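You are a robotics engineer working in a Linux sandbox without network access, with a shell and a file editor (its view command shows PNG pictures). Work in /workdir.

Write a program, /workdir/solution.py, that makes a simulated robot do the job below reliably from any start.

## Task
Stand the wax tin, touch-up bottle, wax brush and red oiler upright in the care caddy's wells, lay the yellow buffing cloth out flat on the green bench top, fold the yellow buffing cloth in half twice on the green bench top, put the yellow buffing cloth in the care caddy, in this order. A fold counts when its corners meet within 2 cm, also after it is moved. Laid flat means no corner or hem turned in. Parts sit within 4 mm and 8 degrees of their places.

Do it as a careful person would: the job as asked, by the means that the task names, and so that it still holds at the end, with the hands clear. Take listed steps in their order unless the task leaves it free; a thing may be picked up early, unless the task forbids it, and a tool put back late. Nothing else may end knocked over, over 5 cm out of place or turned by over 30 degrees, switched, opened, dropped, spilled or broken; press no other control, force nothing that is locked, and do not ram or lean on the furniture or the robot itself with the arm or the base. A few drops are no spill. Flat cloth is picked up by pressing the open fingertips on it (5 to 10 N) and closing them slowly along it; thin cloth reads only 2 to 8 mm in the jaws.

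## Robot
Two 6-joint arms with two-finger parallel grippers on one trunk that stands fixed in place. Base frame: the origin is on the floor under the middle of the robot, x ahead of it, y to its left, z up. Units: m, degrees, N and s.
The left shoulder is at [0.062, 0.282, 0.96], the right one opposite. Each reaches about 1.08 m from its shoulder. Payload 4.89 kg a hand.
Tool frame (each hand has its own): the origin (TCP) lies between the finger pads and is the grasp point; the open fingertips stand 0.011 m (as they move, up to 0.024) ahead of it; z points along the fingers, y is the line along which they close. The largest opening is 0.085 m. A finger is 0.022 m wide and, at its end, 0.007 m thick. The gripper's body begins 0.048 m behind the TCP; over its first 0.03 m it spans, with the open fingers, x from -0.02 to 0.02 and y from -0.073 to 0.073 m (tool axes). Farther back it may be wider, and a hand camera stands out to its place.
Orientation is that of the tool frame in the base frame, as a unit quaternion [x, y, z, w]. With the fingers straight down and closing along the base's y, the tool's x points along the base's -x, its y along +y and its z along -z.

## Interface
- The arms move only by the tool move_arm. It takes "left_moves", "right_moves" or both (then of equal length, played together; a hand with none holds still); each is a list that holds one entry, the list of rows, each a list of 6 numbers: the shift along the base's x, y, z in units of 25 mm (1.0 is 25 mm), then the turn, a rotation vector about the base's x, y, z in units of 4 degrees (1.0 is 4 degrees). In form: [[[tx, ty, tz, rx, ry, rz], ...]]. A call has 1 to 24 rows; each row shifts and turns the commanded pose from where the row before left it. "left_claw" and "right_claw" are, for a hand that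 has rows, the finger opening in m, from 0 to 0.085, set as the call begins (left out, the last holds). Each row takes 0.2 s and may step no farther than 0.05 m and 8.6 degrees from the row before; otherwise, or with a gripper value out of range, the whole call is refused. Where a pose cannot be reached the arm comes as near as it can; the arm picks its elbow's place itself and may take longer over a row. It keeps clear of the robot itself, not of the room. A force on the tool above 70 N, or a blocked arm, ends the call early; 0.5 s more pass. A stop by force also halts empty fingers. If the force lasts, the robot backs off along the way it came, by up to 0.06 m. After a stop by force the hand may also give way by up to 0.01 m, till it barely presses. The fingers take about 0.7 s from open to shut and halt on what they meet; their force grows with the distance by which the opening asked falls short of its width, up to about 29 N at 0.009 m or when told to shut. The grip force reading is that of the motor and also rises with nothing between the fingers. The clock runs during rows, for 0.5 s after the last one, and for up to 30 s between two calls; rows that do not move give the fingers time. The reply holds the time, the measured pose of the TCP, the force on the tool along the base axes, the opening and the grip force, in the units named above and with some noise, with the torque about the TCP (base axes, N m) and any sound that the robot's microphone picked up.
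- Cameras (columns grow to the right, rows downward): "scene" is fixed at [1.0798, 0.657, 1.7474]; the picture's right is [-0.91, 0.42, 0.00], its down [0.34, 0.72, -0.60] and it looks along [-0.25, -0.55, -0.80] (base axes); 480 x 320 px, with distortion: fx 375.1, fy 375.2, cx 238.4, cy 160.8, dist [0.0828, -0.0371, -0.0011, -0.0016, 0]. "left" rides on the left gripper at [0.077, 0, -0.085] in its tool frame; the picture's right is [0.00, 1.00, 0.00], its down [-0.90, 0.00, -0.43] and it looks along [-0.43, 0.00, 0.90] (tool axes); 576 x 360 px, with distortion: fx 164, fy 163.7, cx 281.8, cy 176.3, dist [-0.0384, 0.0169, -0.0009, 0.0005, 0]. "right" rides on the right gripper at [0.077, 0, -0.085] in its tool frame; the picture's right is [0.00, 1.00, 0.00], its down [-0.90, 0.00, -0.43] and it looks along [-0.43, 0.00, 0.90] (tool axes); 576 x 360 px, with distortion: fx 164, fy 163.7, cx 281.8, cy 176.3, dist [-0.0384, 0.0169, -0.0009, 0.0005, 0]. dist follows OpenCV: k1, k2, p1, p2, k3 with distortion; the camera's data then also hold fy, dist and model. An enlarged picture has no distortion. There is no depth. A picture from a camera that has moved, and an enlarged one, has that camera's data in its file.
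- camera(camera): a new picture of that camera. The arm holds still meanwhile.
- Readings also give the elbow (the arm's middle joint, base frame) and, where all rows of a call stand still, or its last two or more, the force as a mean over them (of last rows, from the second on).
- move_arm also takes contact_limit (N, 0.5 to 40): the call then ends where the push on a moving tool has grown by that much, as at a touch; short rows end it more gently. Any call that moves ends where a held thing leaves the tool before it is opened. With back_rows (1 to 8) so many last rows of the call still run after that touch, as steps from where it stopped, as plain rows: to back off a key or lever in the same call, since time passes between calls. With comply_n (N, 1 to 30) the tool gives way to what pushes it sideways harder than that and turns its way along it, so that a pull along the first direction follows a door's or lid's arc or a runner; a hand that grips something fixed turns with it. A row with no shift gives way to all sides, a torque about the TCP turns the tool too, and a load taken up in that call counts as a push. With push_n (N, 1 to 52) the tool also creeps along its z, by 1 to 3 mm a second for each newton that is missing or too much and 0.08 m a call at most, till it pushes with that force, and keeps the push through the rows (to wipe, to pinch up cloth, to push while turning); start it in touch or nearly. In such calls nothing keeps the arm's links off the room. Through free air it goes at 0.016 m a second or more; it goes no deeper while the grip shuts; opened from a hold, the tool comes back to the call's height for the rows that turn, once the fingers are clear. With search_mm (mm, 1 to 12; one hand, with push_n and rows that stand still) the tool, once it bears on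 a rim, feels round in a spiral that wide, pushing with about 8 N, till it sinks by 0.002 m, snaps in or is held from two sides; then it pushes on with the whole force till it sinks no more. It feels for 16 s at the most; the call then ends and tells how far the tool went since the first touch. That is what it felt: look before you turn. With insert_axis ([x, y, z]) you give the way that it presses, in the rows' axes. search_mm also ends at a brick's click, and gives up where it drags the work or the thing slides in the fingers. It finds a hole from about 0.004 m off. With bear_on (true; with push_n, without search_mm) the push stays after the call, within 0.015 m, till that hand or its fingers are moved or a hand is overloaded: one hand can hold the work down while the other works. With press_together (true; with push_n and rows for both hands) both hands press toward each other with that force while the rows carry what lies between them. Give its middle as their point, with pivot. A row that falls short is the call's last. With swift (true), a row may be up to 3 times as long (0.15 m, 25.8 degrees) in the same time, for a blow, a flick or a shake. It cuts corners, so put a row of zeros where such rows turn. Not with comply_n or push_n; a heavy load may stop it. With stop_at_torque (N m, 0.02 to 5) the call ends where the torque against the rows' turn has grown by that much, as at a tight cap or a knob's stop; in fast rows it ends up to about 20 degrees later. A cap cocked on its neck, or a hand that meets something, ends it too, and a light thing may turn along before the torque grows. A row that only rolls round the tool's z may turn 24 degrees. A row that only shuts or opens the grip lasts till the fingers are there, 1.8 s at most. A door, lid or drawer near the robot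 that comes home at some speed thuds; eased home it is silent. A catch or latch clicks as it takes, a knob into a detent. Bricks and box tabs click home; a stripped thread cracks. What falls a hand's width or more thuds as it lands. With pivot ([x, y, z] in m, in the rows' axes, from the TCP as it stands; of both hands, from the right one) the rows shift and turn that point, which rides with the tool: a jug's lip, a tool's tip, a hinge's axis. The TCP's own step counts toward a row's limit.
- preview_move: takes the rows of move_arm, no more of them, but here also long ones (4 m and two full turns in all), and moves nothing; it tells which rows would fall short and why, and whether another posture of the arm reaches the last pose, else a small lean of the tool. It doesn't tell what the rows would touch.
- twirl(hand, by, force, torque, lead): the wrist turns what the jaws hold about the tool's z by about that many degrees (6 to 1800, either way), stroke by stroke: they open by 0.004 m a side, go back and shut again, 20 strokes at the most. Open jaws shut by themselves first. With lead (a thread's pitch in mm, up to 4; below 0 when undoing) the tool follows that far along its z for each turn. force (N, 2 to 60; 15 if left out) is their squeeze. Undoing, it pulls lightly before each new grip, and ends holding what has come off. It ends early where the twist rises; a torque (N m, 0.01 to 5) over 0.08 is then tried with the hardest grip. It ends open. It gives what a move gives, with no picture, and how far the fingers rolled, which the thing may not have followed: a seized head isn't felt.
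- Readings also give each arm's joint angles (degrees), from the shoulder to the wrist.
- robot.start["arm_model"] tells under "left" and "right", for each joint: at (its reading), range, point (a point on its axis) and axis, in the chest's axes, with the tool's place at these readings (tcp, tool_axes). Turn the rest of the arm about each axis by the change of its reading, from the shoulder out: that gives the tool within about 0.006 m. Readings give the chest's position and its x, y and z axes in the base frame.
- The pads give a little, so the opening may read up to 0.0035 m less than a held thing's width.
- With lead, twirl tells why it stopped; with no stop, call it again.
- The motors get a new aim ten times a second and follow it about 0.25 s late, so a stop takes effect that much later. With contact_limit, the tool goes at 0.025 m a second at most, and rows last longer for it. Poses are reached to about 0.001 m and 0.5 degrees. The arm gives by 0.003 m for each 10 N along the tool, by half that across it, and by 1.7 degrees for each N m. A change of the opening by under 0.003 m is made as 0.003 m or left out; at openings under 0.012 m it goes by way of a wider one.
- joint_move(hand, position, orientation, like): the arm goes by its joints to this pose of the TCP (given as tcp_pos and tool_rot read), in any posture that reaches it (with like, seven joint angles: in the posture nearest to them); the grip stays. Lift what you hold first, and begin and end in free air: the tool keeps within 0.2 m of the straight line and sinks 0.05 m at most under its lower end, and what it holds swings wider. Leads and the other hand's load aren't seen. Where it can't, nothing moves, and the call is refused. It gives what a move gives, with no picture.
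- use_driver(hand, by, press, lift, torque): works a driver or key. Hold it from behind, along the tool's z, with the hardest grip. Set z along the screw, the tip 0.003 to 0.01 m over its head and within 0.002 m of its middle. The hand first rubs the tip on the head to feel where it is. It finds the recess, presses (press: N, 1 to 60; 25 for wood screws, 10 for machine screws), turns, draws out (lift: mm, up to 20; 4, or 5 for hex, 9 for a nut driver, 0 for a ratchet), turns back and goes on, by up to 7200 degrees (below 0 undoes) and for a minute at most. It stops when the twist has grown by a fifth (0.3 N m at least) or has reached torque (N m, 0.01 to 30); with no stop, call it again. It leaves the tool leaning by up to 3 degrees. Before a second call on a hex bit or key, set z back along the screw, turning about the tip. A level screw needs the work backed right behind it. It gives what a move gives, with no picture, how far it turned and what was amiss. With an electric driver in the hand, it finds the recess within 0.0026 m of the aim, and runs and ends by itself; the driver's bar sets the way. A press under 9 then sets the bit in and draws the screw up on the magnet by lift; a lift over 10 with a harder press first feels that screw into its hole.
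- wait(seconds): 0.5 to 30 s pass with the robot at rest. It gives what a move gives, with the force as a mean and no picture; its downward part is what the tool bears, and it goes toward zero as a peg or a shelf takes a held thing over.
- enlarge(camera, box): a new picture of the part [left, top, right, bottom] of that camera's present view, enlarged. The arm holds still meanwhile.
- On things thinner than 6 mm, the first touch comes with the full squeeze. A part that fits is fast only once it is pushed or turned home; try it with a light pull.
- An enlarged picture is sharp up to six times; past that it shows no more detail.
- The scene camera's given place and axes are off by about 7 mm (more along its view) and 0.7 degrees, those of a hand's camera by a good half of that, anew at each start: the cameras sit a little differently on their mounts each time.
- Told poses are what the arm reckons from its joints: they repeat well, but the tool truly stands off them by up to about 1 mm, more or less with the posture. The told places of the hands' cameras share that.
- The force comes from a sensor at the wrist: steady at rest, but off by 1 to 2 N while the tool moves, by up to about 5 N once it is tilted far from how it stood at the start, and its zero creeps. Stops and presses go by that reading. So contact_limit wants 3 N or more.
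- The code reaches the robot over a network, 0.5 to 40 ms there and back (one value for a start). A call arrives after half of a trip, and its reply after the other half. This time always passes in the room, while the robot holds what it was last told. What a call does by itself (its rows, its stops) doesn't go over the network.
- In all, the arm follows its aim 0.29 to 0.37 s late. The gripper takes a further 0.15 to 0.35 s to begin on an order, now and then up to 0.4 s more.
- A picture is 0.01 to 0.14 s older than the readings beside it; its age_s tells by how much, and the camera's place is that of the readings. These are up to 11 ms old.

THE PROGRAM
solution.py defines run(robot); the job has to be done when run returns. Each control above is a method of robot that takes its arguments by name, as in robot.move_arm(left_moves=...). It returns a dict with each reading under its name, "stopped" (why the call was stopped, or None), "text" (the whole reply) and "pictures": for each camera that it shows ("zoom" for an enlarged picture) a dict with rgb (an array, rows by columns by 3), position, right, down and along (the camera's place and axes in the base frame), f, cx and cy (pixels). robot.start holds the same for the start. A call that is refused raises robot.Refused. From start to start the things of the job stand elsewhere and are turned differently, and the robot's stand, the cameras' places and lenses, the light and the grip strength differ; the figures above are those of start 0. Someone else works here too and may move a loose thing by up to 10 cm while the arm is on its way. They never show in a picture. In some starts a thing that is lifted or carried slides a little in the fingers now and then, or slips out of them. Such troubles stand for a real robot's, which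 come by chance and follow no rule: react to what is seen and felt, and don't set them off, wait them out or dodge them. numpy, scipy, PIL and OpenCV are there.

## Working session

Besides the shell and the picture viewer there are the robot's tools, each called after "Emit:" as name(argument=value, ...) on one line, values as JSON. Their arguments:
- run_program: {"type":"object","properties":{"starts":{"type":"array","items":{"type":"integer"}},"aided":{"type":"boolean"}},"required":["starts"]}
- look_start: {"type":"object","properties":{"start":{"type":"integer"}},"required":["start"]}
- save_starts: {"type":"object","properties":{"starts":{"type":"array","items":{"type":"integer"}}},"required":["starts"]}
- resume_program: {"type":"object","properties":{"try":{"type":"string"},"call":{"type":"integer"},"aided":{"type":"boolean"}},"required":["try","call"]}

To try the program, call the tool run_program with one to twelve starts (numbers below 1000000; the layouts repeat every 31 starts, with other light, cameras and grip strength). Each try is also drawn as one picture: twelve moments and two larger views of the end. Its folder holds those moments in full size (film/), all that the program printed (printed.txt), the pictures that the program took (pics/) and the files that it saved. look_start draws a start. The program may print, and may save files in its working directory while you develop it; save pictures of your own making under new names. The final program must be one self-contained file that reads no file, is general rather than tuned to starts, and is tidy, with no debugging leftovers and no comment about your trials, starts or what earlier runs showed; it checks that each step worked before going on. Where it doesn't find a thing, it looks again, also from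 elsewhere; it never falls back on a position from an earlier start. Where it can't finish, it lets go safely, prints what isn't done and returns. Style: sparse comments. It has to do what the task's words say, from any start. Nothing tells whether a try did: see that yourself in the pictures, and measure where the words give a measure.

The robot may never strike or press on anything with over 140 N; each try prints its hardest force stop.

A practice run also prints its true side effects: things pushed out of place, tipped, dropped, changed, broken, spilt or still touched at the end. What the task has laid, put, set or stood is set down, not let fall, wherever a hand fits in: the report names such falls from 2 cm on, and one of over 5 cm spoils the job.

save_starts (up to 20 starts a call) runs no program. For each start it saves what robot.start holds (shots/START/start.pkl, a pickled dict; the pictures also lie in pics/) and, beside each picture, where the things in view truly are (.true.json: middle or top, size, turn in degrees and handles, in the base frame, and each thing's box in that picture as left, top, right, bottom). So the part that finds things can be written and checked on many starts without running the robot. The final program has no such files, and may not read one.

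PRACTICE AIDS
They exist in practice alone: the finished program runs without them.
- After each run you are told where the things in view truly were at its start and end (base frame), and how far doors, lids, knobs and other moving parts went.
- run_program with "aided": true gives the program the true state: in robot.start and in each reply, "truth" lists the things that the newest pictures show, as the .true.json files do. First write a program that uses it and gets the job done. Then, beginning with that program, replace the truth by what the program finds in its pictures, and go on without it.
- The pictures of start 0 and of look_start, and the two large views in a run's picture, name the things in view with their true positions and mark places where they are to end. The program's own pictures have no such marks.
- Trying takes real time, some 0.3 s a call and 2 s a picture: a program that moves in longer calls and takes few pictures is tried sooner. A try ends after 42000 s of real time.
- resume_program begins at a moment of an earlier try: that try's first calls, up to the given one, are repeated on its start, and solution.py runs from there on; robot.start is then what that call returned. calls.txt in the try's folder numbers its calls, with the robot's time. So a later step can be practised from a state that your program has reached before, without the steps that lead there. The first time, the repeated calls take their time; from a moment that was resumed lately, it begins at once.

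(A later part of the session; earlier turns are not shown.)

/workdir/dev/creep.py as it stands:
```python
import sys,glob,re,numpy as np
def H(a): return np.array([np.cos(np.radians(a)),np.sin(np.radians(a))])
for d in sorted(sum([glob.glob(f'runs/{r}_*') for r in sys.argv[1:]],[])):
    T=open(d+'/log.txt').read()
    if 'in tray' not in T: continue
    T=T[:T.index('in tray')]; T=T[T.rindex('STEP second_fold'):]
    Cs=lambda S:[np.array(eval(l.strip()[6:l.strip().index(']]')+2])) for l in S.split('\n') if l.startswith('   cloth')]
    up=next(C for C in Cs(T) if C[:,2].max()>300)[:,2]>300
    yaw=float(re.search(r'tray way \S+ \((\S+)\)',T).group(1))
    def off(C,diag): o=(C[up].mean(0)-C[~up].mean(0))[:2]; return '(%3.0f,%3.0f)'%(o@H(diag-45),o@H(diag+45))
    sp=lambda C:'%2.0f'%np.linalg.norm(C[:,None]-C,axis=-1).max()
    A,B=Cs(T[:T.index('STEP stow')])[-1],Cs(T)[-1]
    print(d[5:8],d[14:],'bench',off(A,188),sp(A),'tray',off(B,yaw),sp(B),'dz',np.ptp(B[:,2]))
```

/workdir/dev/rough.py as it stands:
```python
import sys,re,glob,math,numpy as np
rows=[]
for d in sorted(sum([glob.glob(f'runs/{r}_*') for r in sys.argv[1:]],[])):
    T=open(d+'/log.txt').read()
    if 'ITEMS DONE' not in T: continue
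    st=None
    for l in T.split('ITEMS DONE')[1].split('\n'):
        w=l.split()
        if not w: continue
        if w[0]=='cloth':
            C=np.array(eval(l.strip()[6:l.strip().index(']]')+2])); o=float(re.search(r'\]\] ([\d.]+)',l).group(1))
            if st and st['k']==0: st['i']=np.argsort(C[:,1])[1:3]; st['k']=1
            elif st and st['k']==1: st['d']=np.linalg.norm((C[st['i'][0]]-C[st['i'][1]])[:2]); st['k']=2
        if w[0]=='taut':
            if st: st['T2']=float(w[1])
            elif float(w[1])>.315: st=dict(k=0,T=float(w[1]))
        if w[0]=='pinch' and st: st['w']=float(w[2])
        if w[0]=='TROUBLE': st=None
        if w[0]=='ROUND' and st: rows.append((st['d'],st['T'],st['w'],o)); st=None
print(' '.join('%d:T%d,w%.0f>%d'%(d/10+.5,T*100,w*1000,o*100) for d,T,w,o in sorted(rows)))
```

Emit:
run_program(starts=[174,176,178,179,180,181,182,183,187,189,192,194], aided=true)

```text
start 174: the program ran to its end; ended at 1702 s after 1007 calls; force stops 0; side effects: ck cloth is still touched; picture: runs/042_start174/film.png
truly, at the start (base frame, m): care caddy middle [0.947, -0.358, 0.753], turned 164.0 degrees; small wax tin middle [0.71, -0.165, 0.76], turned -71.0 degrees; touch-up bottle middle [0.83, -0.086, 0.783], turned 26.0 degrees; wax brush middle [0.73, 0.232, 0.782], turned -140.0 degrees; red oiler middle [0.743, 0.287, 0.782], turned -67.0 degrees; yellow buffing cloth middle [0.897, 0.164, 0.763], its own corners [[0.844, 0.163, 0.741], [0.893, 0.059, 0.741], [0.843, 0.109, 0.764], [0.879, 0.271, 0.741]], 17% lying open; green bench top top [0.92, -0.125, 0.74], turned -90.0 degrees; care caddy top [0.957, -0.321, 0.746], turned 164.0 degrees; model drawer middle [0.704, 0.545, 0.765], turned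 -93.0 degrees
truly, at the end (base frame, m): care caddy middle [0.947, -0.358, 0.753], turned 164.0 degrees; small wax tin middle [0.988, -0.485, 0.766], turned -84.0 degrees; touch-up bottle middle [0.923, -0.466, 0.789], turned 20.0 degrees; wax brush middle [0.873, -0.451, 0.788], turned -177.0 degrees; red oiler middle [0.829, -0.438, 0.788], turned -106.0 degrees; yellow buffing cloth middle [0.783, 0.086, 0.743], its own corners [[0.641, 0.24, 0.749], [0.651, -0.065, 0.75], [0.943, -0.085, 0.741], [0.938, 0.243, 0.741]], 87% lying open; green bench top top [0.92, -0.125, 0.74], turned -90.0 degrees; care caddy top [0.957, -0.321, 0.746], turned 164.0 degrees; model drawer middle [0.704, 0.545, 0.765], turned -93.0 degrees; bed slat middle [0.89, 0.488, 0.753], turned -90.0 degrees; bed slat middle [0.89, 0.529, 0.753], turned -90.0 degrees; bed slat middle [0.89, 0.57, 0.753], turned -90.0 degrees; slat rest middle [0.89, 0.59, 0.745], turned -90.0 degrees

start 176: the program ran to its end; ended at 596 s after 382 calls; force stops 0; side effects: none; picture: runs/042_start176/film.png
truly, at the start (base frame, m): care caddy middle [0.866, -0.306, 0.753], turned 89.0 degrees; small wax tin middle [0.613, 0.134, 0.76], turned 114.0 degrees; touch-up bottle middle [0.707, -0.128, 0.783], turned 67.0 degrees; wax brush middle [0.638, 0.309, 0.782], turned -77.0 degrees; red oiler middle [0.739, 0.296, 0.782], turned -102.0 degrees; yellow buffing cloth middle [0.89, 0.15, 0.763], its own corners [[0.846, 0.152, 0.741], [0.903, 0.053, 0.743], [0.853, 0.161, 0.768], [0.926, 0.287, 0.741]], 18% lying open; green bench top top [0.92, -0.125, 0.74], turned -90.0 degrees; care caddy top [0.904, -0.306, 0.746], turned 89.0 degrees; model drawer middle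 [0.704, 0.545, 0.765], turned -93.0 degrees
truly, at the end (base frame, m): care caddy middle [0.866, -0.306, 0.753], turned 89.0 degrees; small wax tin middle [0.755, -0.379, 0.766], turned 111.0 degrees; touch-up bottle middle [0.756, -0.313, 0.789], turned 111.0 degrees; wax brush middle [0.757, -0.26, 0.788], turned -50.0 degrees; red oiler middle [0.758, -0.214, 0.788], turned 146.0 degrees; yellow buffing cloth middle [0.903, -0.301, 0.752], its own corners [[0.828, -0.221, 0.752], [0.829, -0.224, 0.75], [0.822, -0.223, 0.747], [0.823, -0.228, 0.753]], 25% lying open; green bench top top [0.92, -0.125, 0.74], turned -90.0 degrees; care caddy top [0.904, -0.306, 0.746], turned 89.0 degrees; model drawer middle [0.704, 0.545, 0.765], turned -93.0 degrees; model drawer middle [0.704, 0.675, 0.765], turned -88.0 degrees

start 178: the program ran to its end; ended at 1553 s after 880 calls; force stops 0; side effects: none; picture: runs/042_start178/film.png
truly, at the start (base frame, m): care caddy middle [0.858, -0.409, 0.753], turned 48.0 degrees; small wax tin middle [0.787, -0.063, 0.76], turned 105.0 degrees; touch-up bottle middle [0.706, 0.361, 0.783], turned -179.0 degrees; wax brush middle [0.747, 0.159, 0.782], turned 96.0 degrees; red oiler middle [0.634, 0.255, 0.782], turned -99.0 degrees; yellow buffing cloth middle [0.881, 0.215, 0.76], its own corners [[0.84, 0.235, 0.741], [0.868, 0.11, 0.741], [0.819, 0.204, 0.769], [0.907, 0.345, 0.741]], 18% lying open; green bench top top [0.92, -0.125, 0.74], turned -90.0 degrees; care caddy top [0.886, -0.434, 0.746], turned 48.0 degrees
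truly, at the end (base frame, m): care caddy middle [0.858, -0.409, 0.753], turned 48.0 degrees; small wax tin middle [0.725, -0.39, 0.766], turned 99.0 degrees; touch-up bottle middle [0.77, -0.341, 0.789], turned 174.0 degrees; wax brush middle [0.805, -0.303, 0.788], turned 93.0 degrees; red oiler middle [0.836, -0.268, 0.788], turned 67.0 degrees; yellow buffing cloth middle [0.874, -0.431, 0.75], its own corners [[0.764, -0.444, 0.753], [0.76, -0.443, 0.747], [0.769, -0.44, 0.757], [0.766, -0.436, 0.753]], 27% lying open; green bench top top [0.92, -0.125, 0.74], turned -90.0 degrees; care caddy top [0.886, -0.434, 0.746], turned 48.0 degrees; model drawer middle [0.704, 0.545, 0.765], turned -93.0 degrees; model drawer middle [0.704, 0.675, 0.765], turned -88.0 degrees

start 179: the program ran to its end; ended at 855 s after 534 calls; force stops 0; side effects: none; picture: runs/042_start179/film.png
truly, at the start (base frame, m): care caddy middle [0.913, -0.2, 0.753], turned -165.0 degrees; small wax tin middle [0.665, 0.113, 0.76], turned 129.0 degrees; touch-up bottle middle [0.67, 0.25, 0.783], turned 52.0 degrees; wax brush middle [0.766, 0.138, 0.782], turned 97.0 degrees; red oiler middle [0.797, 0.246, 0.782], turned -83.0 degrees; yellow buffing cloth middle [0.939, 0.159, 0.767], its own corners [[0.893, 0.172, 0.741], [0.944, 0.061, 0.745], [0.885, 0.148, 0.765], [0.928, 0.244, 0.741]], 15% lying open; green bench top top [0.92, -0.125, 0.74], turned -90.0 degrees; care caddy top [0.904, -0.163, 0.746], turned -165.0 degrees; model drawer middle [0.704, 0.545, 0.765], turned -93.0 degrees; bed slat middle [0.89, 0.488, 0.753], turned -90.0 degrees; bed slat middle [0.89, 0.529, 0.753], turned -90.0 degrees; model drawer middle [0.704, 0.675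, 0.765], turned -88.0 degrees; bed slat middle [0.89, 0.57, 0.753], turned -90.0 degrees; slat rest middle [0.89, 0.59, 0.745], turned -90.0 degrees; bed slat middle [0.89, 0.611, 0.753], turned -90.0 degrees; bed slat middle [0.89, 0.652, 0.753], turned -90.0 degrees
truly, at the end (base frame, m): care caddy middle [0.913, -0.2, 0.753], turned -165.0 degrees; small wax tin middle [1.013, -0.288, 0.766], turned 127.0 degrees; touch-up bottle middle [0.949, -0.305, 0.789], turned 28.0 degrees; wax brush middle [0.896, -0.318, 0.788], turned 96.0 degrees; red oiler middle [0.851, -0.329, 0.788], turned -120.0 degrees; yellow buffing cloth middle [0.899, -0.16, 0.753], its own corners [[0.806, -0.101, 0.759], [0.809, -0.103, 0.754], [0.806, -0.099, 0.75], [0.811, -0.113, 0.764]], 25% lying open; green bench top top [0.92, -0.125, 0.74], turned -90.0 degrees; care caddy top [0.903, -0.163, 0.746], turned -165.0 degrees; model drawer middle [0.704, 0.545, 0.765], turned -93.0 degrees; model drawer middle [0.704, 0.675, 0.765], turned -88.0 degrees

start 180: the program ran to its end; ended at 607 s after 390 calls; force stops 0; side effects: none; picture: runs/042_start180/film.png
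truly, at the start (base frame, m): care caddy middle [0.815, -0.224, 0.753], turned 157.0 degrees; small wax tin middle [0.722, 0.184, 0.76], turned -19.0 degrees; touch-up bottle middle [0.665, 0.057, 0.783], turned 21.0 degrees; wax brush middle [0.866, 0.037, 0.782], turned 126.0 degrees; red oiler middle [0.868, 0.089, 0.782], turned -111.0 degrees; yellow buffing cloth middle [0.909, 0.227, 0.765], its own corners [[0.855, 0.21, 0.741], [0.916, 0.138, 0.741], [0.877, 0.209, 0.794], [0.929, 0.373, 0.741]], 19% lying open; green bench top top [0.92, -0.075, 0.74], turned -90.0 degrees; care caddy top [0.83, -0.189, 0.746], turned 157.0 degrees
truly, at the end (base frame, m): care caddy middle [0.815, -0.224, 0.753], turned 157.0 degrees; small wax tin middle [0.84, -0.355, 0.766], turned -22.0 degrees; touch-up bottle middle [0.778, -0.328, 0.789], turned 9.0 degrees; wax brush middle [0.729, -0.307, 0.787], turned 73.0 degrees; red oiler middle [0.688, -0.29, 0.788], turned -136.0 degrees; yellow buffing cloth middle [0.82, -0.189, 0.75], its own corners [[0.72, -0.234, 0.751], [0.713, -0.23, 0.747], [0.716, -0.226, 0.749], [0.718, -0.233, 0.749]], 27% lying open; green bench top top [0.92, -0.075, 0.74], turned -90.0 degrees; care caddy top [0.83, -0.189, 0.746], turned 157.0 degrees; model drawer middle [0.704, 0.595, 0.765], turned -93.0 degrees; model drawer middle [0.704, 0.725, 0.765], turned -88.0 degrees

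start 181: the program ran to its end; ended at 782 s after 507 calls; force stops 0; side effects: none; picture: runs/042_start181/film.png
truly, at the start (base frame, m): care caddy middle [0.927, -0.242, 0.753], turned -145.0 degrees; small wax tin middle [0.731, 0.22, 0.76], turned -93.0 degrees; touch-up bottle middle [0.748, 0.038, 0.783], turned 25.0 degrees; wax brush middle [0.658, 0.296, 0.782], turned 138.0 degrees; red oiler middle [0.735, 0.118, 0.782], turned 61.0 degrees; yellow buffing cloth middle [0.897, 0.19, 0.764], its own corners [[0.833, 0.183, 0.741], [0.918, 0.088, 0.741], [0.862, 0.189, 0.787], [0.865, 0.264, 0.741]], 16% lying open; green bench top top [0.92, -0.125, 0.74], turned -90.0 degrees; care caddy top [0.906, -0.211, 0.746], turned -145.0 degrees; model drawer middle [0.704, 0.545, 0.765], turned -93.0 degrees; bed slat middle [0.89, 0.488, 0.753], turned -90.0 degrees; bed slat middle [0.89, 0.529, 0.753], turned -90.0 degrees; model drawer middle [0.704, 0.675, 0.765], turned -88.0 degrees
truly, at the end (base frame, m): care caddy middle [0.927, -0.242, 0.753], turned -145.0 degrees; small wax tin middle [1.052, -0.289, 0.766], turned -128.0 degrees; touch-up bottle middle [0.997, -0.328, 0.789], turned -12.0 degrees; wax brush middle [0.952, -0.358, 0.788], turned 100.0 degrees; red oiler middle [0.914, -0.384, 0.788], turned 75.0 degrees; yellow buffing cloth middle [0.897, -0.208, 0.75], its own corners [[0.788, -0.182, 0.748], [0.787, -0.192, 0.747], [0.799, -0.177, 0.754], [0.804, -0.196, 0.758]], 26% lying open; green bench top top [0.92, -0.125, 0.74], turned -90.0 degrees; care caddy top [0.906, -0.211, 0.746], turned -145.0 degrees; model drawer middle [0.704, 0.545, 0.765], turned -93.0 degrees; model drawer middle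 [0.704, 0.675, 0.765], turned -88.0 degrees

start 182: the program ran to its end; ended at 1700 s after 1017 calls; force stops 0; side effects: none; picture: runs/042_start182/film.png
truly, at the start (base frame, m): care caddy middle [0.806, -0.357, 0.753], turned -104.0 degrees; small wax tin middle [0.822, -0.093, 0.76], turned 13.0 degrees; touch-up bottle middle [0.774, 0.188, 0.783], turned 59.0 degrees; wax brush middle [0.851, 0.023, 0.782], turned -12.0 degrees; red oiler middle [0.894, -0.078, 0.782], turned -155.0 degrees; yellow buffing cloth middle [0.905, 0.187, 0.762], its own corners [[0.848, 0.184, 0.741], [0.898, 0.104, 0.741], [0.845, 0.149, 0.759], [0.899, 0.318, 0.741]], 18% lying open; green bench top top [0.92, -0.125, 0.74], turned -90.0 degrees; care caddy top [0.769, -0.348, 0.746], turned -104.0 degrees
truly, at the end (base frame, m): care caddy middle [0.806, -0.357, 0.753], turned -104.0 degrees; small wax tin middle [0.931, -0.31, 0.766], turned 7.0 degrees; touch-up bottle middle [0.915, -0.376, 0.789], turned 71.0 degrees; wax brush middle [0.902, -0.427, 0.788], turned 17.0 degrees; red oiler middle [0.89, -0.472, 0.788], turned -122.0 degrees; yellow buffing cloth middle [0.792, 0.126, 0.741], its own corners [[0.953, -0.047, 0.741], [0.617, -0.034, 0.741], [0.632, 0.302, 0.741], [0.935, 0.252, 0.741]], 100% lying open; green bench top top [0.92, -0.125, 0.74], turned -90.0 degrees; care caddy top [0.769, -0.348, 0.746], turned -104.0 degrees; bed slat middle [0.89, 0.488, 0.753], turned -90.0 degrees; bed slat middle [0.89, 0.529, 0.753], turned -90.0 degrees; bed slat middle [0.89, 0.57, 0.753], turned -90.0 degrees; slat rest middle [0.89, 0.59, 0.745], turned -90.0 degrees; bed slat middle [0.89, 0.611, 0.753], turned -90.0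 degrees; model drawer middle [0.704, 0.545, 0.765], turned -93.0 degrees; bed slat middle [0.89, 0.652, 0.753], turned -90.0 degrees

start 183: the program ran to its end; ended at 792 s after 485 calls; force stops 0; side effects: none; picture: runs/042_start183/film.png
truly, at the start (base frame, m): care caddy middle [0.889, -0.24, 0.753], turned -41.0 degrees; small wax tin middle [0.748, 0.093, 0.76], turned 116.0 degrees; touch-up bottle middle [0.726, 0.216, 0.783], turned -99.0 degrees; wax brush middle [0.633, 0.047, 0.782], turned 17.0 degrees; red oiler middle [0.722, 0.01, 0.782], turned -148.0 degrees; yellow buffing cloth middle [0.858, 0.183, 0.763], its own corners [[0.796, 0.191, 0.741], [0.819, 0.065, 0.741], [0.789, 0.155, 0.765], [0.873, 0.263, 0.741]], 19% lying open; green bench top top [0.92, -0.125, 0.74], turned -90.0 degrees; care caddy top [0.865, -0.269, 0.746], turned -41.0 degrees; model drawer middle [0.704, 0.545, 0.765], turned -93.0 degrees
truly, at the end (base frame, m): care caddy middle [0.889, -0.24, 0.753], turned -41.0 degrees; small wax tin middle [0.905, -0.108, 0.766], turned 110.0 degrees; touch-up bottle middle [0.954, -0.151, 0.789], turned -115.0 degrees; wax brush middle [0.996, -0.185, 0.788], turned 4.0 degrees; red oiler middle [1.03, -0.215, 0.788], turned -157.0 degrees; yellow buffing cloth middle [0.85, -0.268, 0.75], its own corners [[0.743, -0.278, 0.752], [0.739, -0.274, 0.75], [0.741, -0.272, 0.749], [0.737, -0.274, 0.747]], 27% lying open; green bench top top [0.92, -0.125, 0.74], turned -90.0 degrees; care caddy top [0.865, -0.269, 0.746], turned -41.0 degrees; model drawer middle [0.704, 0.545, 0.765], turned -93.0 degrees; model drawer middle [0.704, 0.675, 0.765], turned -88.0 degrees

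start 187: the program ran to its end; ended at 1633 s after 983 calls; force stops 0; side effects: none; picture: runs/042_start187/film.png
truly, at the start (base frame, m): care caddy middle [0.899, -0.243, 0.753], turned -41.0 degrees; small wax tin middle [0.706, 0.372, 0.76], turned -111.0 degrees; touch-up bottle middle [0.931, 0.128, 0.783], turned -175.0 degrees; wax brush middle [0.674, 0.093, 0.782], turned -123.0 degrees; red oiler middle [0.726, 0.442, 0.782], turned -68.0 degrees; yellow buffing cloth middle [0.917, 0.307, 0.764], its own corners [[0.859, 0.296, 0.741], [0.928, 0.248, 0.741], [0.883, 0.258, 0.755], [0.86, 0.393, 0.741]], 16% lying open; green bench top top [0.92, -0.025, 0.74], turned -90.0 degrees; care caddy top [0.874, -0.271, 0.746], turned -41.0 degrees
truly, at the end (base frame, m): care caddy middle [0.899, -0.243, 0.753], turned -41.0 degrees; small wax tin middle [0.915, -0.111, 0.766], turned -143.0 degrees; touch-up bottle middle [0.965, -0.155, 0.789], turned 139.0 degrees; wax brush middle [1.005, -0.19, 0.788], turned -165.0 degrees; red oiler middle [1.039, -0.219, 0.788], turned -69.0 degrees; yellow buffing cloth middle [0.861, -0.27, 0.75], its own corners [[0.756, -0.281, 0.755], [0.747, -0.287, 0.747], [0.749, -0.282, 0.749], [0.753, -0.278, 0.751]], 27% lying open; green bench top top [0.92, -0.025, 0.74], turned -90.0 degrees; care caddy top [0.874, -0.271, 0.746], turned -41.0 degrees; model drawer middle [0.704, 0.645, 0.765], turned -93.0 degrees

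start 189: the program ran to its end; ended at 1058 s after 666 calls; force stops 0; side effects: none; picture: runs/042_start189/film.png
truly, at the start (base frame, m): care caddy middle [0.815, -0.25, 0.753], turned -145.0 degrees; small wax tin middle [0.67, 0.159, 0.76], turned -170.0 degrees; touch-up bottle middle [0.708, 0.278, 0.783], turned 1.0 degrees; wax brush middle [0.761, 0.132, 0.782], turned 140.0 degrees; red oiler middle [0.625, -0.032, 0.782], turned -84.0 degrees; yellow buffing cloth middle [0.904, 0.194, 0.765], its own corners [[0.852, 0.199, 0.741], [0.899, 0.082, 0.743], [0.844, 0.18, 0.766], [0.879, 0.253, 0.741]], 16% lying open; green bench top top [0.92, -0.125, 0.74], turned -90.0 degrees; care caddy top [0.793, -0.219, 0.746], turned -145.0 degrees
truly, at the end (base frame, m): care caddy middle [0.815, -0.25, 0.753], turned -145.0 degrees; small wax tin middle [0.94, -0.298, 0.766], turned -175.0 degrees; touch-up bottle middle [0.885, -0.336, 0.789], turned -1.0 degrees; wax brush middle [0.84, -0.367, 0.788], turned 134.0 degrees; red oiler middle [0.803, -0.393, 0.788], turned -87.0 degrees; yellow buffing cloth middle [0.783, -0.215, 0.752], its own corners [[0.68, -0.2, 0.767], [0.687, -0.205, 0.75], [0.676, -0.189, 0.749], [0.671, -0.203, 0.755]], 26% lying open; green bench top top [0.92, -0.125, 0.74], turned -90.0 degrees; care caddy top [0.793, -0.219, 0.746], turned -145.0 degrees; model drawer middle [0.704, 0.545, 0.765], turned -93.0 degrees; model drawer middle [0.704, 0.675, 0.765], turned -88.0 degrees

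start 192: the program ran to its end; ended at 1701 s after 1015 calls; force stops 0; side effects: ck cloth is still touched; picture: runs/042_start192/film.png
truly, at the start (base frame, m): care caddy middle [0.856, -0.24, 0.753], turned 152.0 degrees; small wax tin middle [0.75, 0.026, 0.76], turned -52.0 degrees; touch-up bottle middle [0.649, -0.04, 0.783], turned 78.0 degrees; wax brush middle [0.717, 0.256, 0.782], turned 127.0 degrees; red oiler middle [0.712, 0.106, 0.782], turned -29.0 degrees; yellow buffing cloth middle [0.918, 0.22, 0.761], its own corners [[0.855, 0.235, 0.741], [0.872, 0.13, 0.741], [0.864, 0.193, 0.782], [0.98, 0.361, 0.741]], 18% lying open; green bench top top [0.92, -0.125, 0.74], turned -90.0 degrees; care caddy top [0.873, -0.206, 0.746], turned 152.0 degrees; model drawer middle [0.704, 0.545, 0.765], turned -93.0 degrees
truly, at the end (base frame, m): care caddy middle [0.856, -0.24, 0.753], turned 152.0 degrees; small wax tin middle [0.871, -0.373, 0.766], turned -52.0 degrees; touch-up bottle middle [0.811, -0.341, 0.789], turned 72.0 degrees; wax brush middle [0.764, -0.317, 0.788], turned 85.0 degrees; red oiler middle [0.725, -0.295, 0.788], turned -29.0 degrees; yellow buffing cloth middle [0.765, 0.167, 0.756], its own corners [[0.906, -0.016, 0.741], [0.64, 0.026, 0.808], [0.657, 0.346, 0.803], [0.925, 0.3, 0.741]], 86% lying open; green bench top top [0.92, -0.125, 0.74], turned -90.0 degrees; care caddy top [0.873, -0.206, 0.746], turned 152.0 degrees; model drawer middle [0.704, 0.545, 0.765], turned -93.0 degrees; bed slat middle [0.89, 0.488, 0.753], turned -90.0 degrees; bed slat middle [0.89, 0.529, 0.753], turned -90.0 degrees; bed slat middle [0.89, 0.57, 0.753], turned -90.0 degrees; model drawer middle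 [0.704, 0.675, 0.765], turned -88.0 degrees; slat rest middle [0.89, 0.59, 0.745], turned -90.0 degrees; bed slat middle [0.89, 0.611, 0.753], turned -90.0 degrees; bed slat middle [0.89, 0.652, 0.753], turned -90.0 degrees

start 194: the program ran to its end; ended at 1700 s after 1004 calls; force stops 0; side effects: ck cloth is still touched; picture: runs/042_start194/film.png
truly, at the start (base frame, m): care caddy middle [0.904, -0.382, 0.753], turned -30.0 degrees; small wax tin middle [0.738, 0.075, 0.76], turned -47.0 degrees; touch-up bottle middle [0.687, -0.059, 0.783], turned -9.0 degrees; wax brush middle [0.745, 0.168, 0.782], turned 21.0 degrees; red oiler middle [0.765, 0.29, 0.782], turned -106.0 degrees; yellow buffing cloth middle [0.926, 0.154, 0.763], its own corners [[0.876, 0.126, 0.741], [0.973, 0.063, 0.741], [0.899, 0.126, 0.797], [0.869, 0.274, 0.741]], 20% lying open; green bench top top [0.92, -0.125, 0.74], turned -90.0 degrees; care caddy top [0.885, -0.415, 0.746], turned -30.0 degrees; model drawer middle [0.704, 0.545, 0.765], turned -93.0 degrees; bed slat middle [0.89, 0.488, 0.753], turned -90.0 degrees
truly, at the end (base frame, m): care caddy middle [0.904, -0.382, 0.753], turned -30.0 degrees; small wax tin middle [0.894, -0.249, 0.766], turned -72.0 degrees; touch-up bottle middle [0.952, -0.282, 0.789], turned -18.0 degrees; wax brush middle [0.999, -0.309, 0.788], turned 8.0 degrees; red oiler middle [1.038, -0.331, 0.788], turned -148.0 degrees; yellow buffing cloth middle [0.788, 0.054, 0.742], its own corners [[0.902, -0.093, 0.742], [0.607, 0.057, 0.741], [0.603, 0.063, 0.741], [0.898, -0.089, 0.741]], 52% lying open; green bench top top [0.92, -0.125, 0.74], turned -90.0 degrees; care caddy top [0.885, -0.415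, 0.746], turned -30.0 degrees; bed slat middle [0.89, 0.488, 0.753], turned -90.0 degrees; model drawer middle [0.704, 0.545, 0.765], turned -93.0 degrees
```

```bash
cd /workdir && python3 dev/creep.py 042; python3 dev/rough.py 042
```

```text
042 176 bench (  5,  3)  9 tray ( -1, -0)  9 dz 6
042 178 bench (  6, -3)  8 tray ( -0, -8) 14 dz 10
042 179 bench (  2,  3) 13 tray ( -6,  1) 20 dz 14
042 180 bench ( -1,  6)  9 tray ( -6,  3)  9 dz 4
042 181 bench ( -0, -8) 23 tray ( -8,-12) 23 dz 11
042 182 bench (  3,  3)  6 tray ( -2, -1)  9 dz 5
042 183 bench (  4,  5)  8 tray ( -3,  1)  9 dz 5
042 187 bench (  2, -2)  6 tray ( -1, -8) 13 dz 8
042 189 bench ( -9, -1) 24 tray (-11, -4) 21 dz 18
2:T41,w4>47 2:T31,w4>56 3:T35,w3>70 3:T39,w4>36 3:T36,w2>45 3:T42,w4>92 3:T32,w6>72 3:T38,w3>83 4:T37,w3>81 4:T40,w7>74 4:T35,w6>34 4:T40,w3>84 5:T39,w8>88 5:T37,w2>64 5:T39,w4>39 6:T37,w2>52 6:T36,w4>37 6:T36,w4>79 6:T35,w3>65 7:T33,w3>89 7:T36,w4>36 7:T37,w2>57 7:T36,w3>51 8:T38,w11>67 8:T40,w3>64 8:T37,w3>84 10:T35,w5>89 11:T36,w4>93 13:T31,w7>35
```

```bash
cd /workdir && cat src/h_cloth.py
```

```text
# ---------------------------------------------------------------- handling the cloth

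JAW = .044
INSET = .032
PRESS = .0015 * UP  # the arm gives this much under about 5 N
ROUNDS = 24


def caddy_left(world):
    return caddy_points(world.caddy[None], cube(vec(0, 0), *CADDY_HALF), 0)[0, :, 1].max()


def work_middle(world):
    """Where the cloth is to lie flat: at the front of the bench, left of the caddy."""
    return above((world.front + .2, min(max(caddy_left(world) + .26, .11), world.left - .2)), 0)


def holds(rig, hand):
    return .0012 < rig.width(hand) < .018


def need_hold(rig, *hands):
    for hand in hands:
        if not holds(rig, hand):
            raise Trouble(f'the cloth is not in the {hand} hand')


def survey(rig, spot=None, half=.25, hand='left'):
    """Look down on the cloth, from elsewhere if it is not wholly in view; gives the picture and the outline."""
    spot = work_middle(rig.world) if spot is None else spot
    if not holds(rig, OTHER[hand]):
        rig.park(OTHER[hand])
    rig.rise([hand], .12)
    for _ in range(3):
        eye = vec(min(spot[0] + .02, .95), SIDE[hand] * np.clip(SIDE[hand] * spot[1], 0, .5), BENCH_Z + .14 + half / 2)
        rig.reach(hand, pointing(hand, eye, 0), .085)
        view = rig.picture(hand, cube(spot, half, half, 0))
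        try:
            P = outline(view)
            if view.shows(P).all():
                break
        except Trouble:
            pass
        P = outline(rig.picture(hand))
        spot, half = (P.min(0) + P.max(0)) / 2, half + .04
    else:
        raise Trouble('the cloth is not wholly in view')
    show_cloth(rig, view, P)  #DEV
    return view, P


def on_cloth(point, yaw, lean, jaw):
    """The pose with both fingertips on the bench, either side of a point."""
    R = tool(yaw, lean)
    edge = .0095 * np.clip(lean / 10, -1, 1) * R[:, 0]
    return above(point, .001) - edge - tip(jaw) * R[:, 2], R


def corner_pose(rig, hand, corner, facing, jaw=JAW, inset=INSET):
    """Astride the hem that runs most nearly along a heading, clear of the corner's tip, the outer finger just off it."""
    half = np.clip(corner.angle / 2, 20, 45)
    insets = {side: np.clip(run - .012, INSET, inset) for side, run in corner.runs.items()}
    options = [(abs(wrap(yaw - facing)) / 2 + abs(lean) - 1500 * insets[side], side, yaw, lean) for side in insets
               for lean in range(-39, 40, 3) for yaw in azimuth(corner.inward) + side * half + vec(0, 180)]
    for _, side, yaw, lean in sorted(options):
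        hem = azimuth(corner.inward) + side * half
        pose = on_cloth(corner.point + insets[side] * heading(hem) + (jaw / 2 - .002) * heading(hem - 90 * side), yaw, lean, jaw)
        if (reachable(hand, pose, 20) and reachable(hand, shifted(pose, .125 * UP), 12)
                and rig.world.clearance(arm_balls(hand, pose, jaw)) > .003
                and not (holds(rig, OTHER[hand]) and min(rig.room(hand, shifted(pose, z * UP)) for z in (0, .04, .09)) < .016)):
            return pose
    raise Trouble(f'the {hand} hand cannot get at the corner at {corner.point.round(2)}')


def line_pose(rig, hand, point, along, jaw):
    """Astride a line, as upright as the arm allows."""
    for lean in range(0, 40, 2):
        for yaw in sorted(azimuth(along) + vec(0, 180), key=lambda yaw: abs(wrap(yaw - radial(hand, point)))):
            pose = on_cloth(point, yaw, lean, jaw)
            if (reachable(hand, pose) and reachable(hand, shifted(pose, .2 * UP), 10)
                    and rig.world.clearance(arm_balls(hand, pose, jaw)) > .003):
                return pose
    raise Trouble(f'the {hand} hand cannot get at the cloth')


def closer_look(rig, hand, corner):
    view = rig.picture(hand, cube(corner.point, .06, .06, 0))
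    P = outline(view)
    if norm(P - corner.point).min() > .03:
        raise Trouble('the corner is not where it was')
    near = [c for c in corners_of(view, P) if norm(c.point - corner.point) < .035]
    corner = min(near, key=lambda c: c.flaw + norm(c.point - corner.point) / .015,
                 default=corner._replace(point=P[np.argmin(norm(P - corner.point))]))
    show_corner(rig, hand, view, corner)  #DEV
    return corner


def touch_down(rig, poses, jaw):
    """Set the fingertips on the cloth; gives the poses at which they met it."""
    rig.move({hand: [shifted(pose, .05 * UP), shifted(pose, .012 * UP)] for hand, pose in poses.items()},
             .14, dict.fromkeys(poses, jaw))
    for hand, pose in poses.items():
        rig.move({hand: [shifted(pose, -.006 * UP)]}, touch=4)
    return {hand: (rig.pose(hand)[0] - pose[0])[2] * UP for hand, pose in poses.items()}


def press_and_close(rig, poses, jaw):
    """Press the open fingertips on the cloth, close them along it and try the hold with a short lift."""
    touch_down(rig, poses, jaw)
    rig.still(dict.fromkeys(poses, jaw), 1, push_n=7)
    rig.still(dict.fromkeys(poses, 0), 3, push_n=7)
    note('   pinch', *['%s %.4f lean %.0f' % (h, rig.width(h), angle(p[1][:, 2], -UP)) for h, p in poses.items()])  #DEV
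    with suppress(Trouble):
        rig.rise(poses, .016, speed=.05)
        return all(holds(rig, hand) for hand in poses)
    note('TROUBLE lost on trial lift')  #DEV
    return False


def pinch(rig, hand, corner, facing, inset=INSET):
    """Take a corner, with a larger bite after each miss; gives the corner as last seen."""
    for jaw in (JAW, .054, .066):
        rig.rise([hand], .085)
        rig.reach(hand, shifted(corner_pose(rig, hand, corner, facing, jaw, inset), .09 * UP), .07)
        corner = closer_look(rig, hand, corner)._replace(runs=corner.runs)
        if press_and_close(rig, {hand: corner_pose(rig, hand, corner, facing, jaw, inset)}, jaw):
            return corner
        rig.still({hand: jaw})
    raise Trouble('the corner will not be pinched')


def let_go(rig, *hands, jaw=JAW):
    rig.still({hand: jaw for hand in hands}, 4)
    rig.rise(hands, .09, speed=.15)


def slide(rig, paths, jaw):
    """Press fingertips on the cloth and lead them through poses; a hand that holds it lets go only in its turn."""
    depth = {}
    for hand, path in paths.items():
        if holds(rig, hand):
            let_go(rig, hand, jaw=.05)
        rig.reach(hand, shifted(path[0], .07 * UP), jaw)
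        depth.update(touch_down(rig, {hand: path[0]}, jaw))
    note('   slide', {h: (round(depth[h][2] * 1000, 1), rig.now[h + '_wrist_force'][2], round(norm(attitude(h, p[-1])[1]))) for h, p in paths.items()})  #DEV
    rig.move({hand: [shifted(pose, depth[hand] - PRESS) for pose in path] for hand, path in paths.items()}, .05, rest=1)
    note('   slid', {h: rig.now[h + '_wrist_force'] for h in paths})  #DEV
    rig.rise(paths, .07, speed=.15)


def carry(rig, stops, speed=.2):
    """Lead the holding hands through stops: for each hand a list of (fingertip point, yaw)."""
    rig.move({hand: [pointing(hand, *stop) for stop in path] for hand, path in stops.items()}, speed)
    need_hold(rig, *stops)


def carry_between(rig, middles, length, speed=.15):
    """The same for both hands side by side, a length apart."""
    carry(rig, {hand: [(middle + vec(0, s * length / 2, 0), rig.yaw(hand)) for middle in middles]
                for hand, s in SIDE.items()}, speed)


def stretch(rig):
    """Hold the cloth up between the hands and draw it just taut; gives the span."""
    middle = work_middle(rig.world) + (-.03, 0, .35)
    rig.rise(SIDE, .06)
    line, start = rig.tips('left') - rig.tips('right'), (rig.tips('left') + rig.tips('right')) / 2
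    length, slant = norm(line), azimuth(line)
    slack = np.clip(length - .01, min(length, .2), .3)
    carry(rig, {hand: [(start + t * (middle - start) + s * (length + t * (slack - length)) / 2 * heading(slant + t * (90 - slant)),
                        rig.yaw(hand) + t * (90 - slant)) for t in (.25, .5, .75, 1)] for hand, s in SIDE.items()})
    rig.move({hand: [pointing(hand, middle + vec(0, s * .21, 0), rig.yaw(hand))] for hand, s in SIDE.items()}, .007, touch=3)
    need_hold(rig, *SIDE)
    length = norm(rig.tips('left') - rig.tips('right'))
    note('   taut %.3f' % length, rig.width('left'), rig.width('right'), 'yaws %.0f %.0f' % (rig.yaw('left'), rig.yaw('right')), 'F', rig.now['left_wrist_force'][1], rig.now['right_wrist_force'][1])  #DEV
    show_cloth(rig)  #DEV
    if length < .19:
        raise Trouble('the hands hold the cloth too close together')
    return length - .006


def hanging_length(rig, hand):
    """How far the cloth hangs below a hand, seen from the other one."""
    top = rig.tips(hand)
    view = rig.picture(OTHER[hand])
    rays = view.ray(yellow_contour(view))
    level = unit((top - view.pos) * (1, 1, 0))
    heights = view.pos[2] + rays[:, 2] * ((top - view.pos) @ level) / np.maximum(rays @ level, .1)
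    return float(np.clip(top[2] - heights.min(), .15, .46))


def take_tip(rig, hand, spot, way, facing, inset=INSET):
    """Look round a spot and pinch the corner that sticks out farthest along a way."""
    rig.rise([hand], .1)
    for _ in range(3):
        rig.reach(hand, pointing(hand, above(spot + (.02, 0, 0) + .02 * way, .16), 0), .085)
        view = rig.picture(hand, cube(spot, .14, .14, 0))
        P = outline(view)
        spot = P[np.argmax(P @ way)]
        if view.shows(cube(spot, .015, .015, 0)).all():
            break
    tips = [c for c in corners_of(view, P) if (spot - c.point) @ way < .07 and c.inward @ way < 0]
    keep(view, tips, None, 'tip')  #DEV
    corner = max(tips, key=lambda c: c.point @ way / .012 - c.flaw, default=Corner(spot, -way))
    note('   runs', corner.runs, round(corner.angle))  #DEV
    return pinch(rig, hand, corner, facing, inset)


def draw_out(rig, corner):
    """Hang the cloth up, trail it and take its end, hand over hand, till opposite corners are held.

    The left hand takes the end last, well beside its tip, so that the two corners that hang down come apart.
    """
    hand = 'left'
    corner = pinch(rig, hand, corner, azimuth(corner.inward) + 30)
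    for last in (False, False, False, True):
        way = vec(0, SIDE[hand], 0)
        spot = above((rig.world.front + .15, min(work_middle(rig.world)[1] - .14 * SIDE[hand], .32)), 0)
        yaw = wrap(rig.yaw(hand) + azimuth(-way) - azimuth(corner.inward))
        watch = spot + (-.22, 0, .24) - .16 * way
        rig.rise([hand], .12)
        rig.reach(OTHER[hand], (watch, tool(azimuth(spot - watch), 65)), .085)
        rig.move({hand: [pointing(hand, above(spot, .48), yaw)]}, rest=2)
        need_hold(rig, hand)
        length = hanging_length(rig, hand)
        note('   hangs %.3f' % length, hand)  #DEV
        show_cloth(rig)  #DEV
        whole = last or hand == 'right' and length > .365
        stops = [(0, length + .01), (.08, length - .05), (.22, length - .1), (.3, max(length - .22, .06))]
        carry(rig, {hand: [(above(spot + ahead * way, height), yaw) for ahead, height in stops]}, .16)
        if not whole:
            carry(rig, {hand: [(above(spot + .3 * way, .012), yaw)]})
            let_go(rig, hand)
            rig.park(hand)
        hand = OTHER[hand]
        if whole:
            return take_tip(rig, hand, spot + .06 * way, -way, -30, .08)
        corner = take_tip(rig, hand, spot + .06 * way, -way, -60 * SIDE[hand])


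def take_hem(rig, length):
    """Lay the cloth down doubled over the held diagonal and move the left hand to its far corner."""
    middle = work_middle(rig.world)
    carry_between(rig, [middle + (x, 0, z) for x, z in ((0, .29), (-.06, .21), (-.14, .05), (-.14, .008))], length)
    let_go(rig, 'left')
    show_cloth(rig)  #DEV
    take_tip(rig, 'left', middle, vec(1, 0, 0), -135)


def lay_away(rig, length):
    """With a hem taut between the hands, draw the cloth over the front edge onto the bench."""
    edge = above((rig.world.front, work_middle(rig.world)[1]), 0)
    carry_between(rig, [edge + (x, 0, z) for x, z in ((-.04, .345), (-.04, .26), (.335, .008))], length)
    show_cloth(rig)  #DEV
    let_go(rig, *SIDE)


def lay_toward(rig, length):
    """Trail the cloth toward the front edge and let the held hem drop over it, so that the pinches open."""
    edge = above((rig.world.front, work_middle(rig.world)[1]), 0)
    far = min(np.sqrt(1.06 ** 2 - (edge[1] - length / 2 + .42) ** 2) + .06 - edge[0], .37)
    carry_between(rig, [edge + (far, 0, .345)], length, .18)
    rig.call('wait', seconds=1.)
    carry_between(rig, [edge + (x, 0, z) for x, z in ((far, .325), (far - .12, .25), (.02, .04), (-.04, .005))], length, .2)
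    show_cloth(rig)  #DEV
    let_go(rig, 'left', jaw=.05)
    P = survey(rig, work_middle(rig.world) - (.04, 0, 0))[1]
    note('   on bench %.2f' % (area(np.maximum(P, (edge[0], -9, 0))) / CLOTH ** 2))  #DEV
    if area(np.maximum(P, (edge[0], -9, 0))) < .52 * CLOTH ** 2:
        raise Trouble('too much of the cloth hangs over the edge')
    draw_back(rig, P)


def inner_points(P):
    """A raster of points over an outline, and how far inside it each lies."""
    points = grid(*[np.arange(low, high + .001, .004) for low, high in zip(P.min(0), P.max(0))]).reshape(-1, 3)
    polygon = P[::3, :2].astype(np.float32)
    return points, np.array([cv2.pointPolygonTest(polygon, (x, y), True) for x, y, _ in points])


def draw_back(rig, P):
    """Press the fingertips on the far corners and draw the cloth clear of the front edge."""
    points, inside = inner_points(P)
    left, right = [points[np.argmax(points @ (1, s, 0) + 9 * np.minimum(inside, .028))] for s in SIDE.values()]
    if norm(left - right) < .14:
        raise Trouble('the far hem is bunched up')
    paths, middle = {}, max((left[1] + right[1]) / 2, caddy_left(rig.world) + CLOTH / 2 + .015)
    for (hand, s), here in zip(SIDE.items(), (left, right)):
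        there = vec(rig.world.front + CLOTH, middle + s * (norm(left - right) + .001) / 2, 0)
        options = ([on_cloth(point - (0, s * inward, 0), radial(hand, there), lean, .03) for point in np.linspace(here, there, 4)]
                   for inward in (0, .02, .04, .06) for lean in range(0, 50, 3))
        paths[hand] = next((path for path in options if reachable(hand, shifted(path[-1], .07 * UP))
                            and min(rig.world.clearance(arm_balls(hand, pose, .03)) for pose in path) > .006), None)
        if not paths[hand]:
            raise Trouble(f'the {hand} hand cannot draw the cloth back')
    slide(rig, paths, .03)


def stroke_out(rig, corner, inward):
    """Stroke outward just above the cloth and press its corner, which may have curled up."""
    hand = 'left' if corner[1] > 0 else 'right'
    yaw = radial(hand, corner) + wrap(azimuth(inward) + 90 - radial(hand, corner), 180)
    end = pointing(hand, above(corner + .008 * inward, .001), yaw)
    start = shifted(end, .06 * inward)
    rig.park(OTHER[hand])
    rig.rise([hand], .06)
    depth = touch_down(rig, {hand: start}, 0)[hand]
    rig.move({hand: [shifted(start, depth + .003 * UP), shifted(end, depth + .003 * UP), shifted(end, depth - PRESS)]}, .05, rest=8)
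    rig.rise([hand], .06)


def hem_pairs(rig, corners, shortest):
    """Pairs of corners (left hand's, right hand's) that may end one hem, likeliest first."""
    pairs = []
    for a, b in product(corners, corners):
        line = a.point - b.point
        way = np.sign(cross(line, a.inward + b.inward)[2])
        if shortest < norm(line) < CLOTH + .03 and 10 < azimuth(line) < 150:
            try:
                poses = [corner_pose(rig, hand, c, azimuth(-SIDE[hand] * line)) for hand, c in zip(SIDE, (a, b))]
            except Trouble:
                continue
            if gap(*[arm_balls(hand, pose, .07) for hand, pose in zip(SIDE, poses)]) > .025:
                square = (angle(a.inward, heading(azimuth(-line) - 45 * way))
                          + angle(b.inward, heading(azimuth(line) + 45 * way)))
                askew = sum(abs(R[:, 1] @ unit(line)) for _, R in poses)
                remote = max(a.point[0], b.point[0]) - rig.world.front
                pairs.append((a.flaw + b.flaw + (abs(CLOTH - norm(line)) + remote) / .05 + square / 40 + 2 * askew + way, a, b))
    note('   pairs', [(round(float(p[0]), 1), int(1000 * norm(p[1].point - p[2].point)), round(float(p[1].point[0] + p[2].point[0]) / 2, 2)) for p in sorted(pairs, key=lambda pair: pair[0])[:3]])  #DEV
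    return [pair[1:] for pair in sorted(pairs, key=lambda pair: pair[0])]


def bring_home(rig, hand):
    """Lift the held cloth clear of everything and lower it onto the free part of the bench."""
    middle = work_middle(rig.world)
    rig.rise([hand], .2, speed=.15)
    stops = above(rig.tips(hand), .46), middle + .46 * UP, middle + .28 * UP, middle + (0, SIDE[hand] * .08, .015)
    carry(rig, {hand: [(stop, rig.yaw(hand)) for stop in stops]}, .16)


def give_up_hold(rig):
    """Let go of the cloth where it lies safe, and draw both hands back."""
    held = [hand for hand in SIDE if holds(rig, hand)]
    keeper = next((hand for hand in held if rig.tips(hand)[2] > BENCH_Z + .1 or rig.tips(hand)[0] < rig.world.front - .02), None)
    for hand in sorted(SIDE, key=lambda hand: hand == keeper):
        if hand == keeper:
            with suppress(Trouble):
                bring_home(rig, hand)
        with suppress(Trouble):
            rig.still({hand: max(rig.width(hand), JAW)}, 4)
            rig.park(hand)


def fetch(rig):
    """Bring back a cloth that has come to lie in the caddy or beside it, out of the left hand's reach."""
    world = rig.world
    P = survey(rig, in_caddy(world.caddy, 0, TRAY_ROW, BENCH_Z), .3, 'right')[1]
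    spots, inside = inner_points(P)
    room = np.minimum(np.maximum(world.caddy_distance(spots), -world.tray_distance(spots)), distance_to_posts(world, spots, None) / 2)
    spot = spots[np.argmax(np.minimum(inside, room - .015))]
    pose = shifted(line_pose(rig, 'right', spot, heading(world.caddy[2] + 90), .06), (ground(world, 'wax tin', spot) - BENCH_Z) * UP)
    rig.reach('right', shifted(pose, .12 * UP), .06)
    if not press_and_close(rig, {'right': pose}, .06):
        raise Trouble('the cloth will not be pinched')
    bring_home(rig, 'right')
    let_go(rig, 'right')


def inspect(rig):
    """Look at the cloth; if it lies open, draw it clear of the front edge and stroke out its corners."""
    view, P = survey(rig)
    if area(P) > .7 * CLOTH ** 2 and P[:, 0].min() < rig.world.front + .005:
        note('   redraw')  #DEV
        draw_back(rig, P)
        view, P = survey(rig)
    Q = quadrangle(P)
    if Q is not None and area(P) > .93 * CLOTH ** 2:
        misfit(P, CLOTH, CLOTH)  #DEV
        rough = Q if area(P) > .97 * CLOTH ** 2 else Q[bluntness(P, Q) > .008]
        for corner in rough[np.argsort(-rough[:, 1])]:
            note('   brush')  #DEV
            stroke_out(rig, corner, unit(Q.mean(0) - corner))
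        if len(rough):
            view, P = survey(rig)
    return view, P


def spread(rig):
    """Lay the cloth out flat: roughly at first, then in passes from its two near corners."""
    mishaps = passes = 0
    for attempt in range(ROUNDS):
        try:
            view, P = inspect(rig)
            note('ROUND', attempt, 'call', rig.n)  #DEV
            if misfit(P, CLOTH, CLOTH) < 1.1:
                return
            corners = corners_of(view, P)
            promising = area(P) > .6 * CLOTH ** 2 and passes < 7 and mishaps < 3
            pairs = hem_pairs(rig, corners[:8], .3 if passes else .2) if promising else []
            if pairs:
                a, b = pairs[mishaps // 2 % len(pairs)]
                pinch(rig, 'left', a, azimuth(b.point - a.point))
                pinch(rig, 'right', b, azimuth(a.point - b.point))
                passes += 1
            elif corners:
                draw_out(rig, corners[mishaps % len(corners)])
                passes = 0
            else:
                raise Trouble('the cloth shows no corner')
            length = stretch(rig)
            if length > (.315 if pairs else .29):
                take_hem(rig, length)
                passes, length = 0, stretch(rig)
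            note('   lay', 'toward' if passes % 2 else 'away')  #DEV
            # Laying away turns the cloth over, which brings up what is tucked under.
            (lay_toward if passes % 2 else lay_away)(rig, length)
            mishaps = 0
        except Trouble:
            note('TROUBLE', __import__('sys').exc_info()[1])  #DEV
            give_up_hold(rig)
            mishaps += 1
            if mishaps > 6:
                raise
    raise Trouble('the cloth does not lie flat')
```

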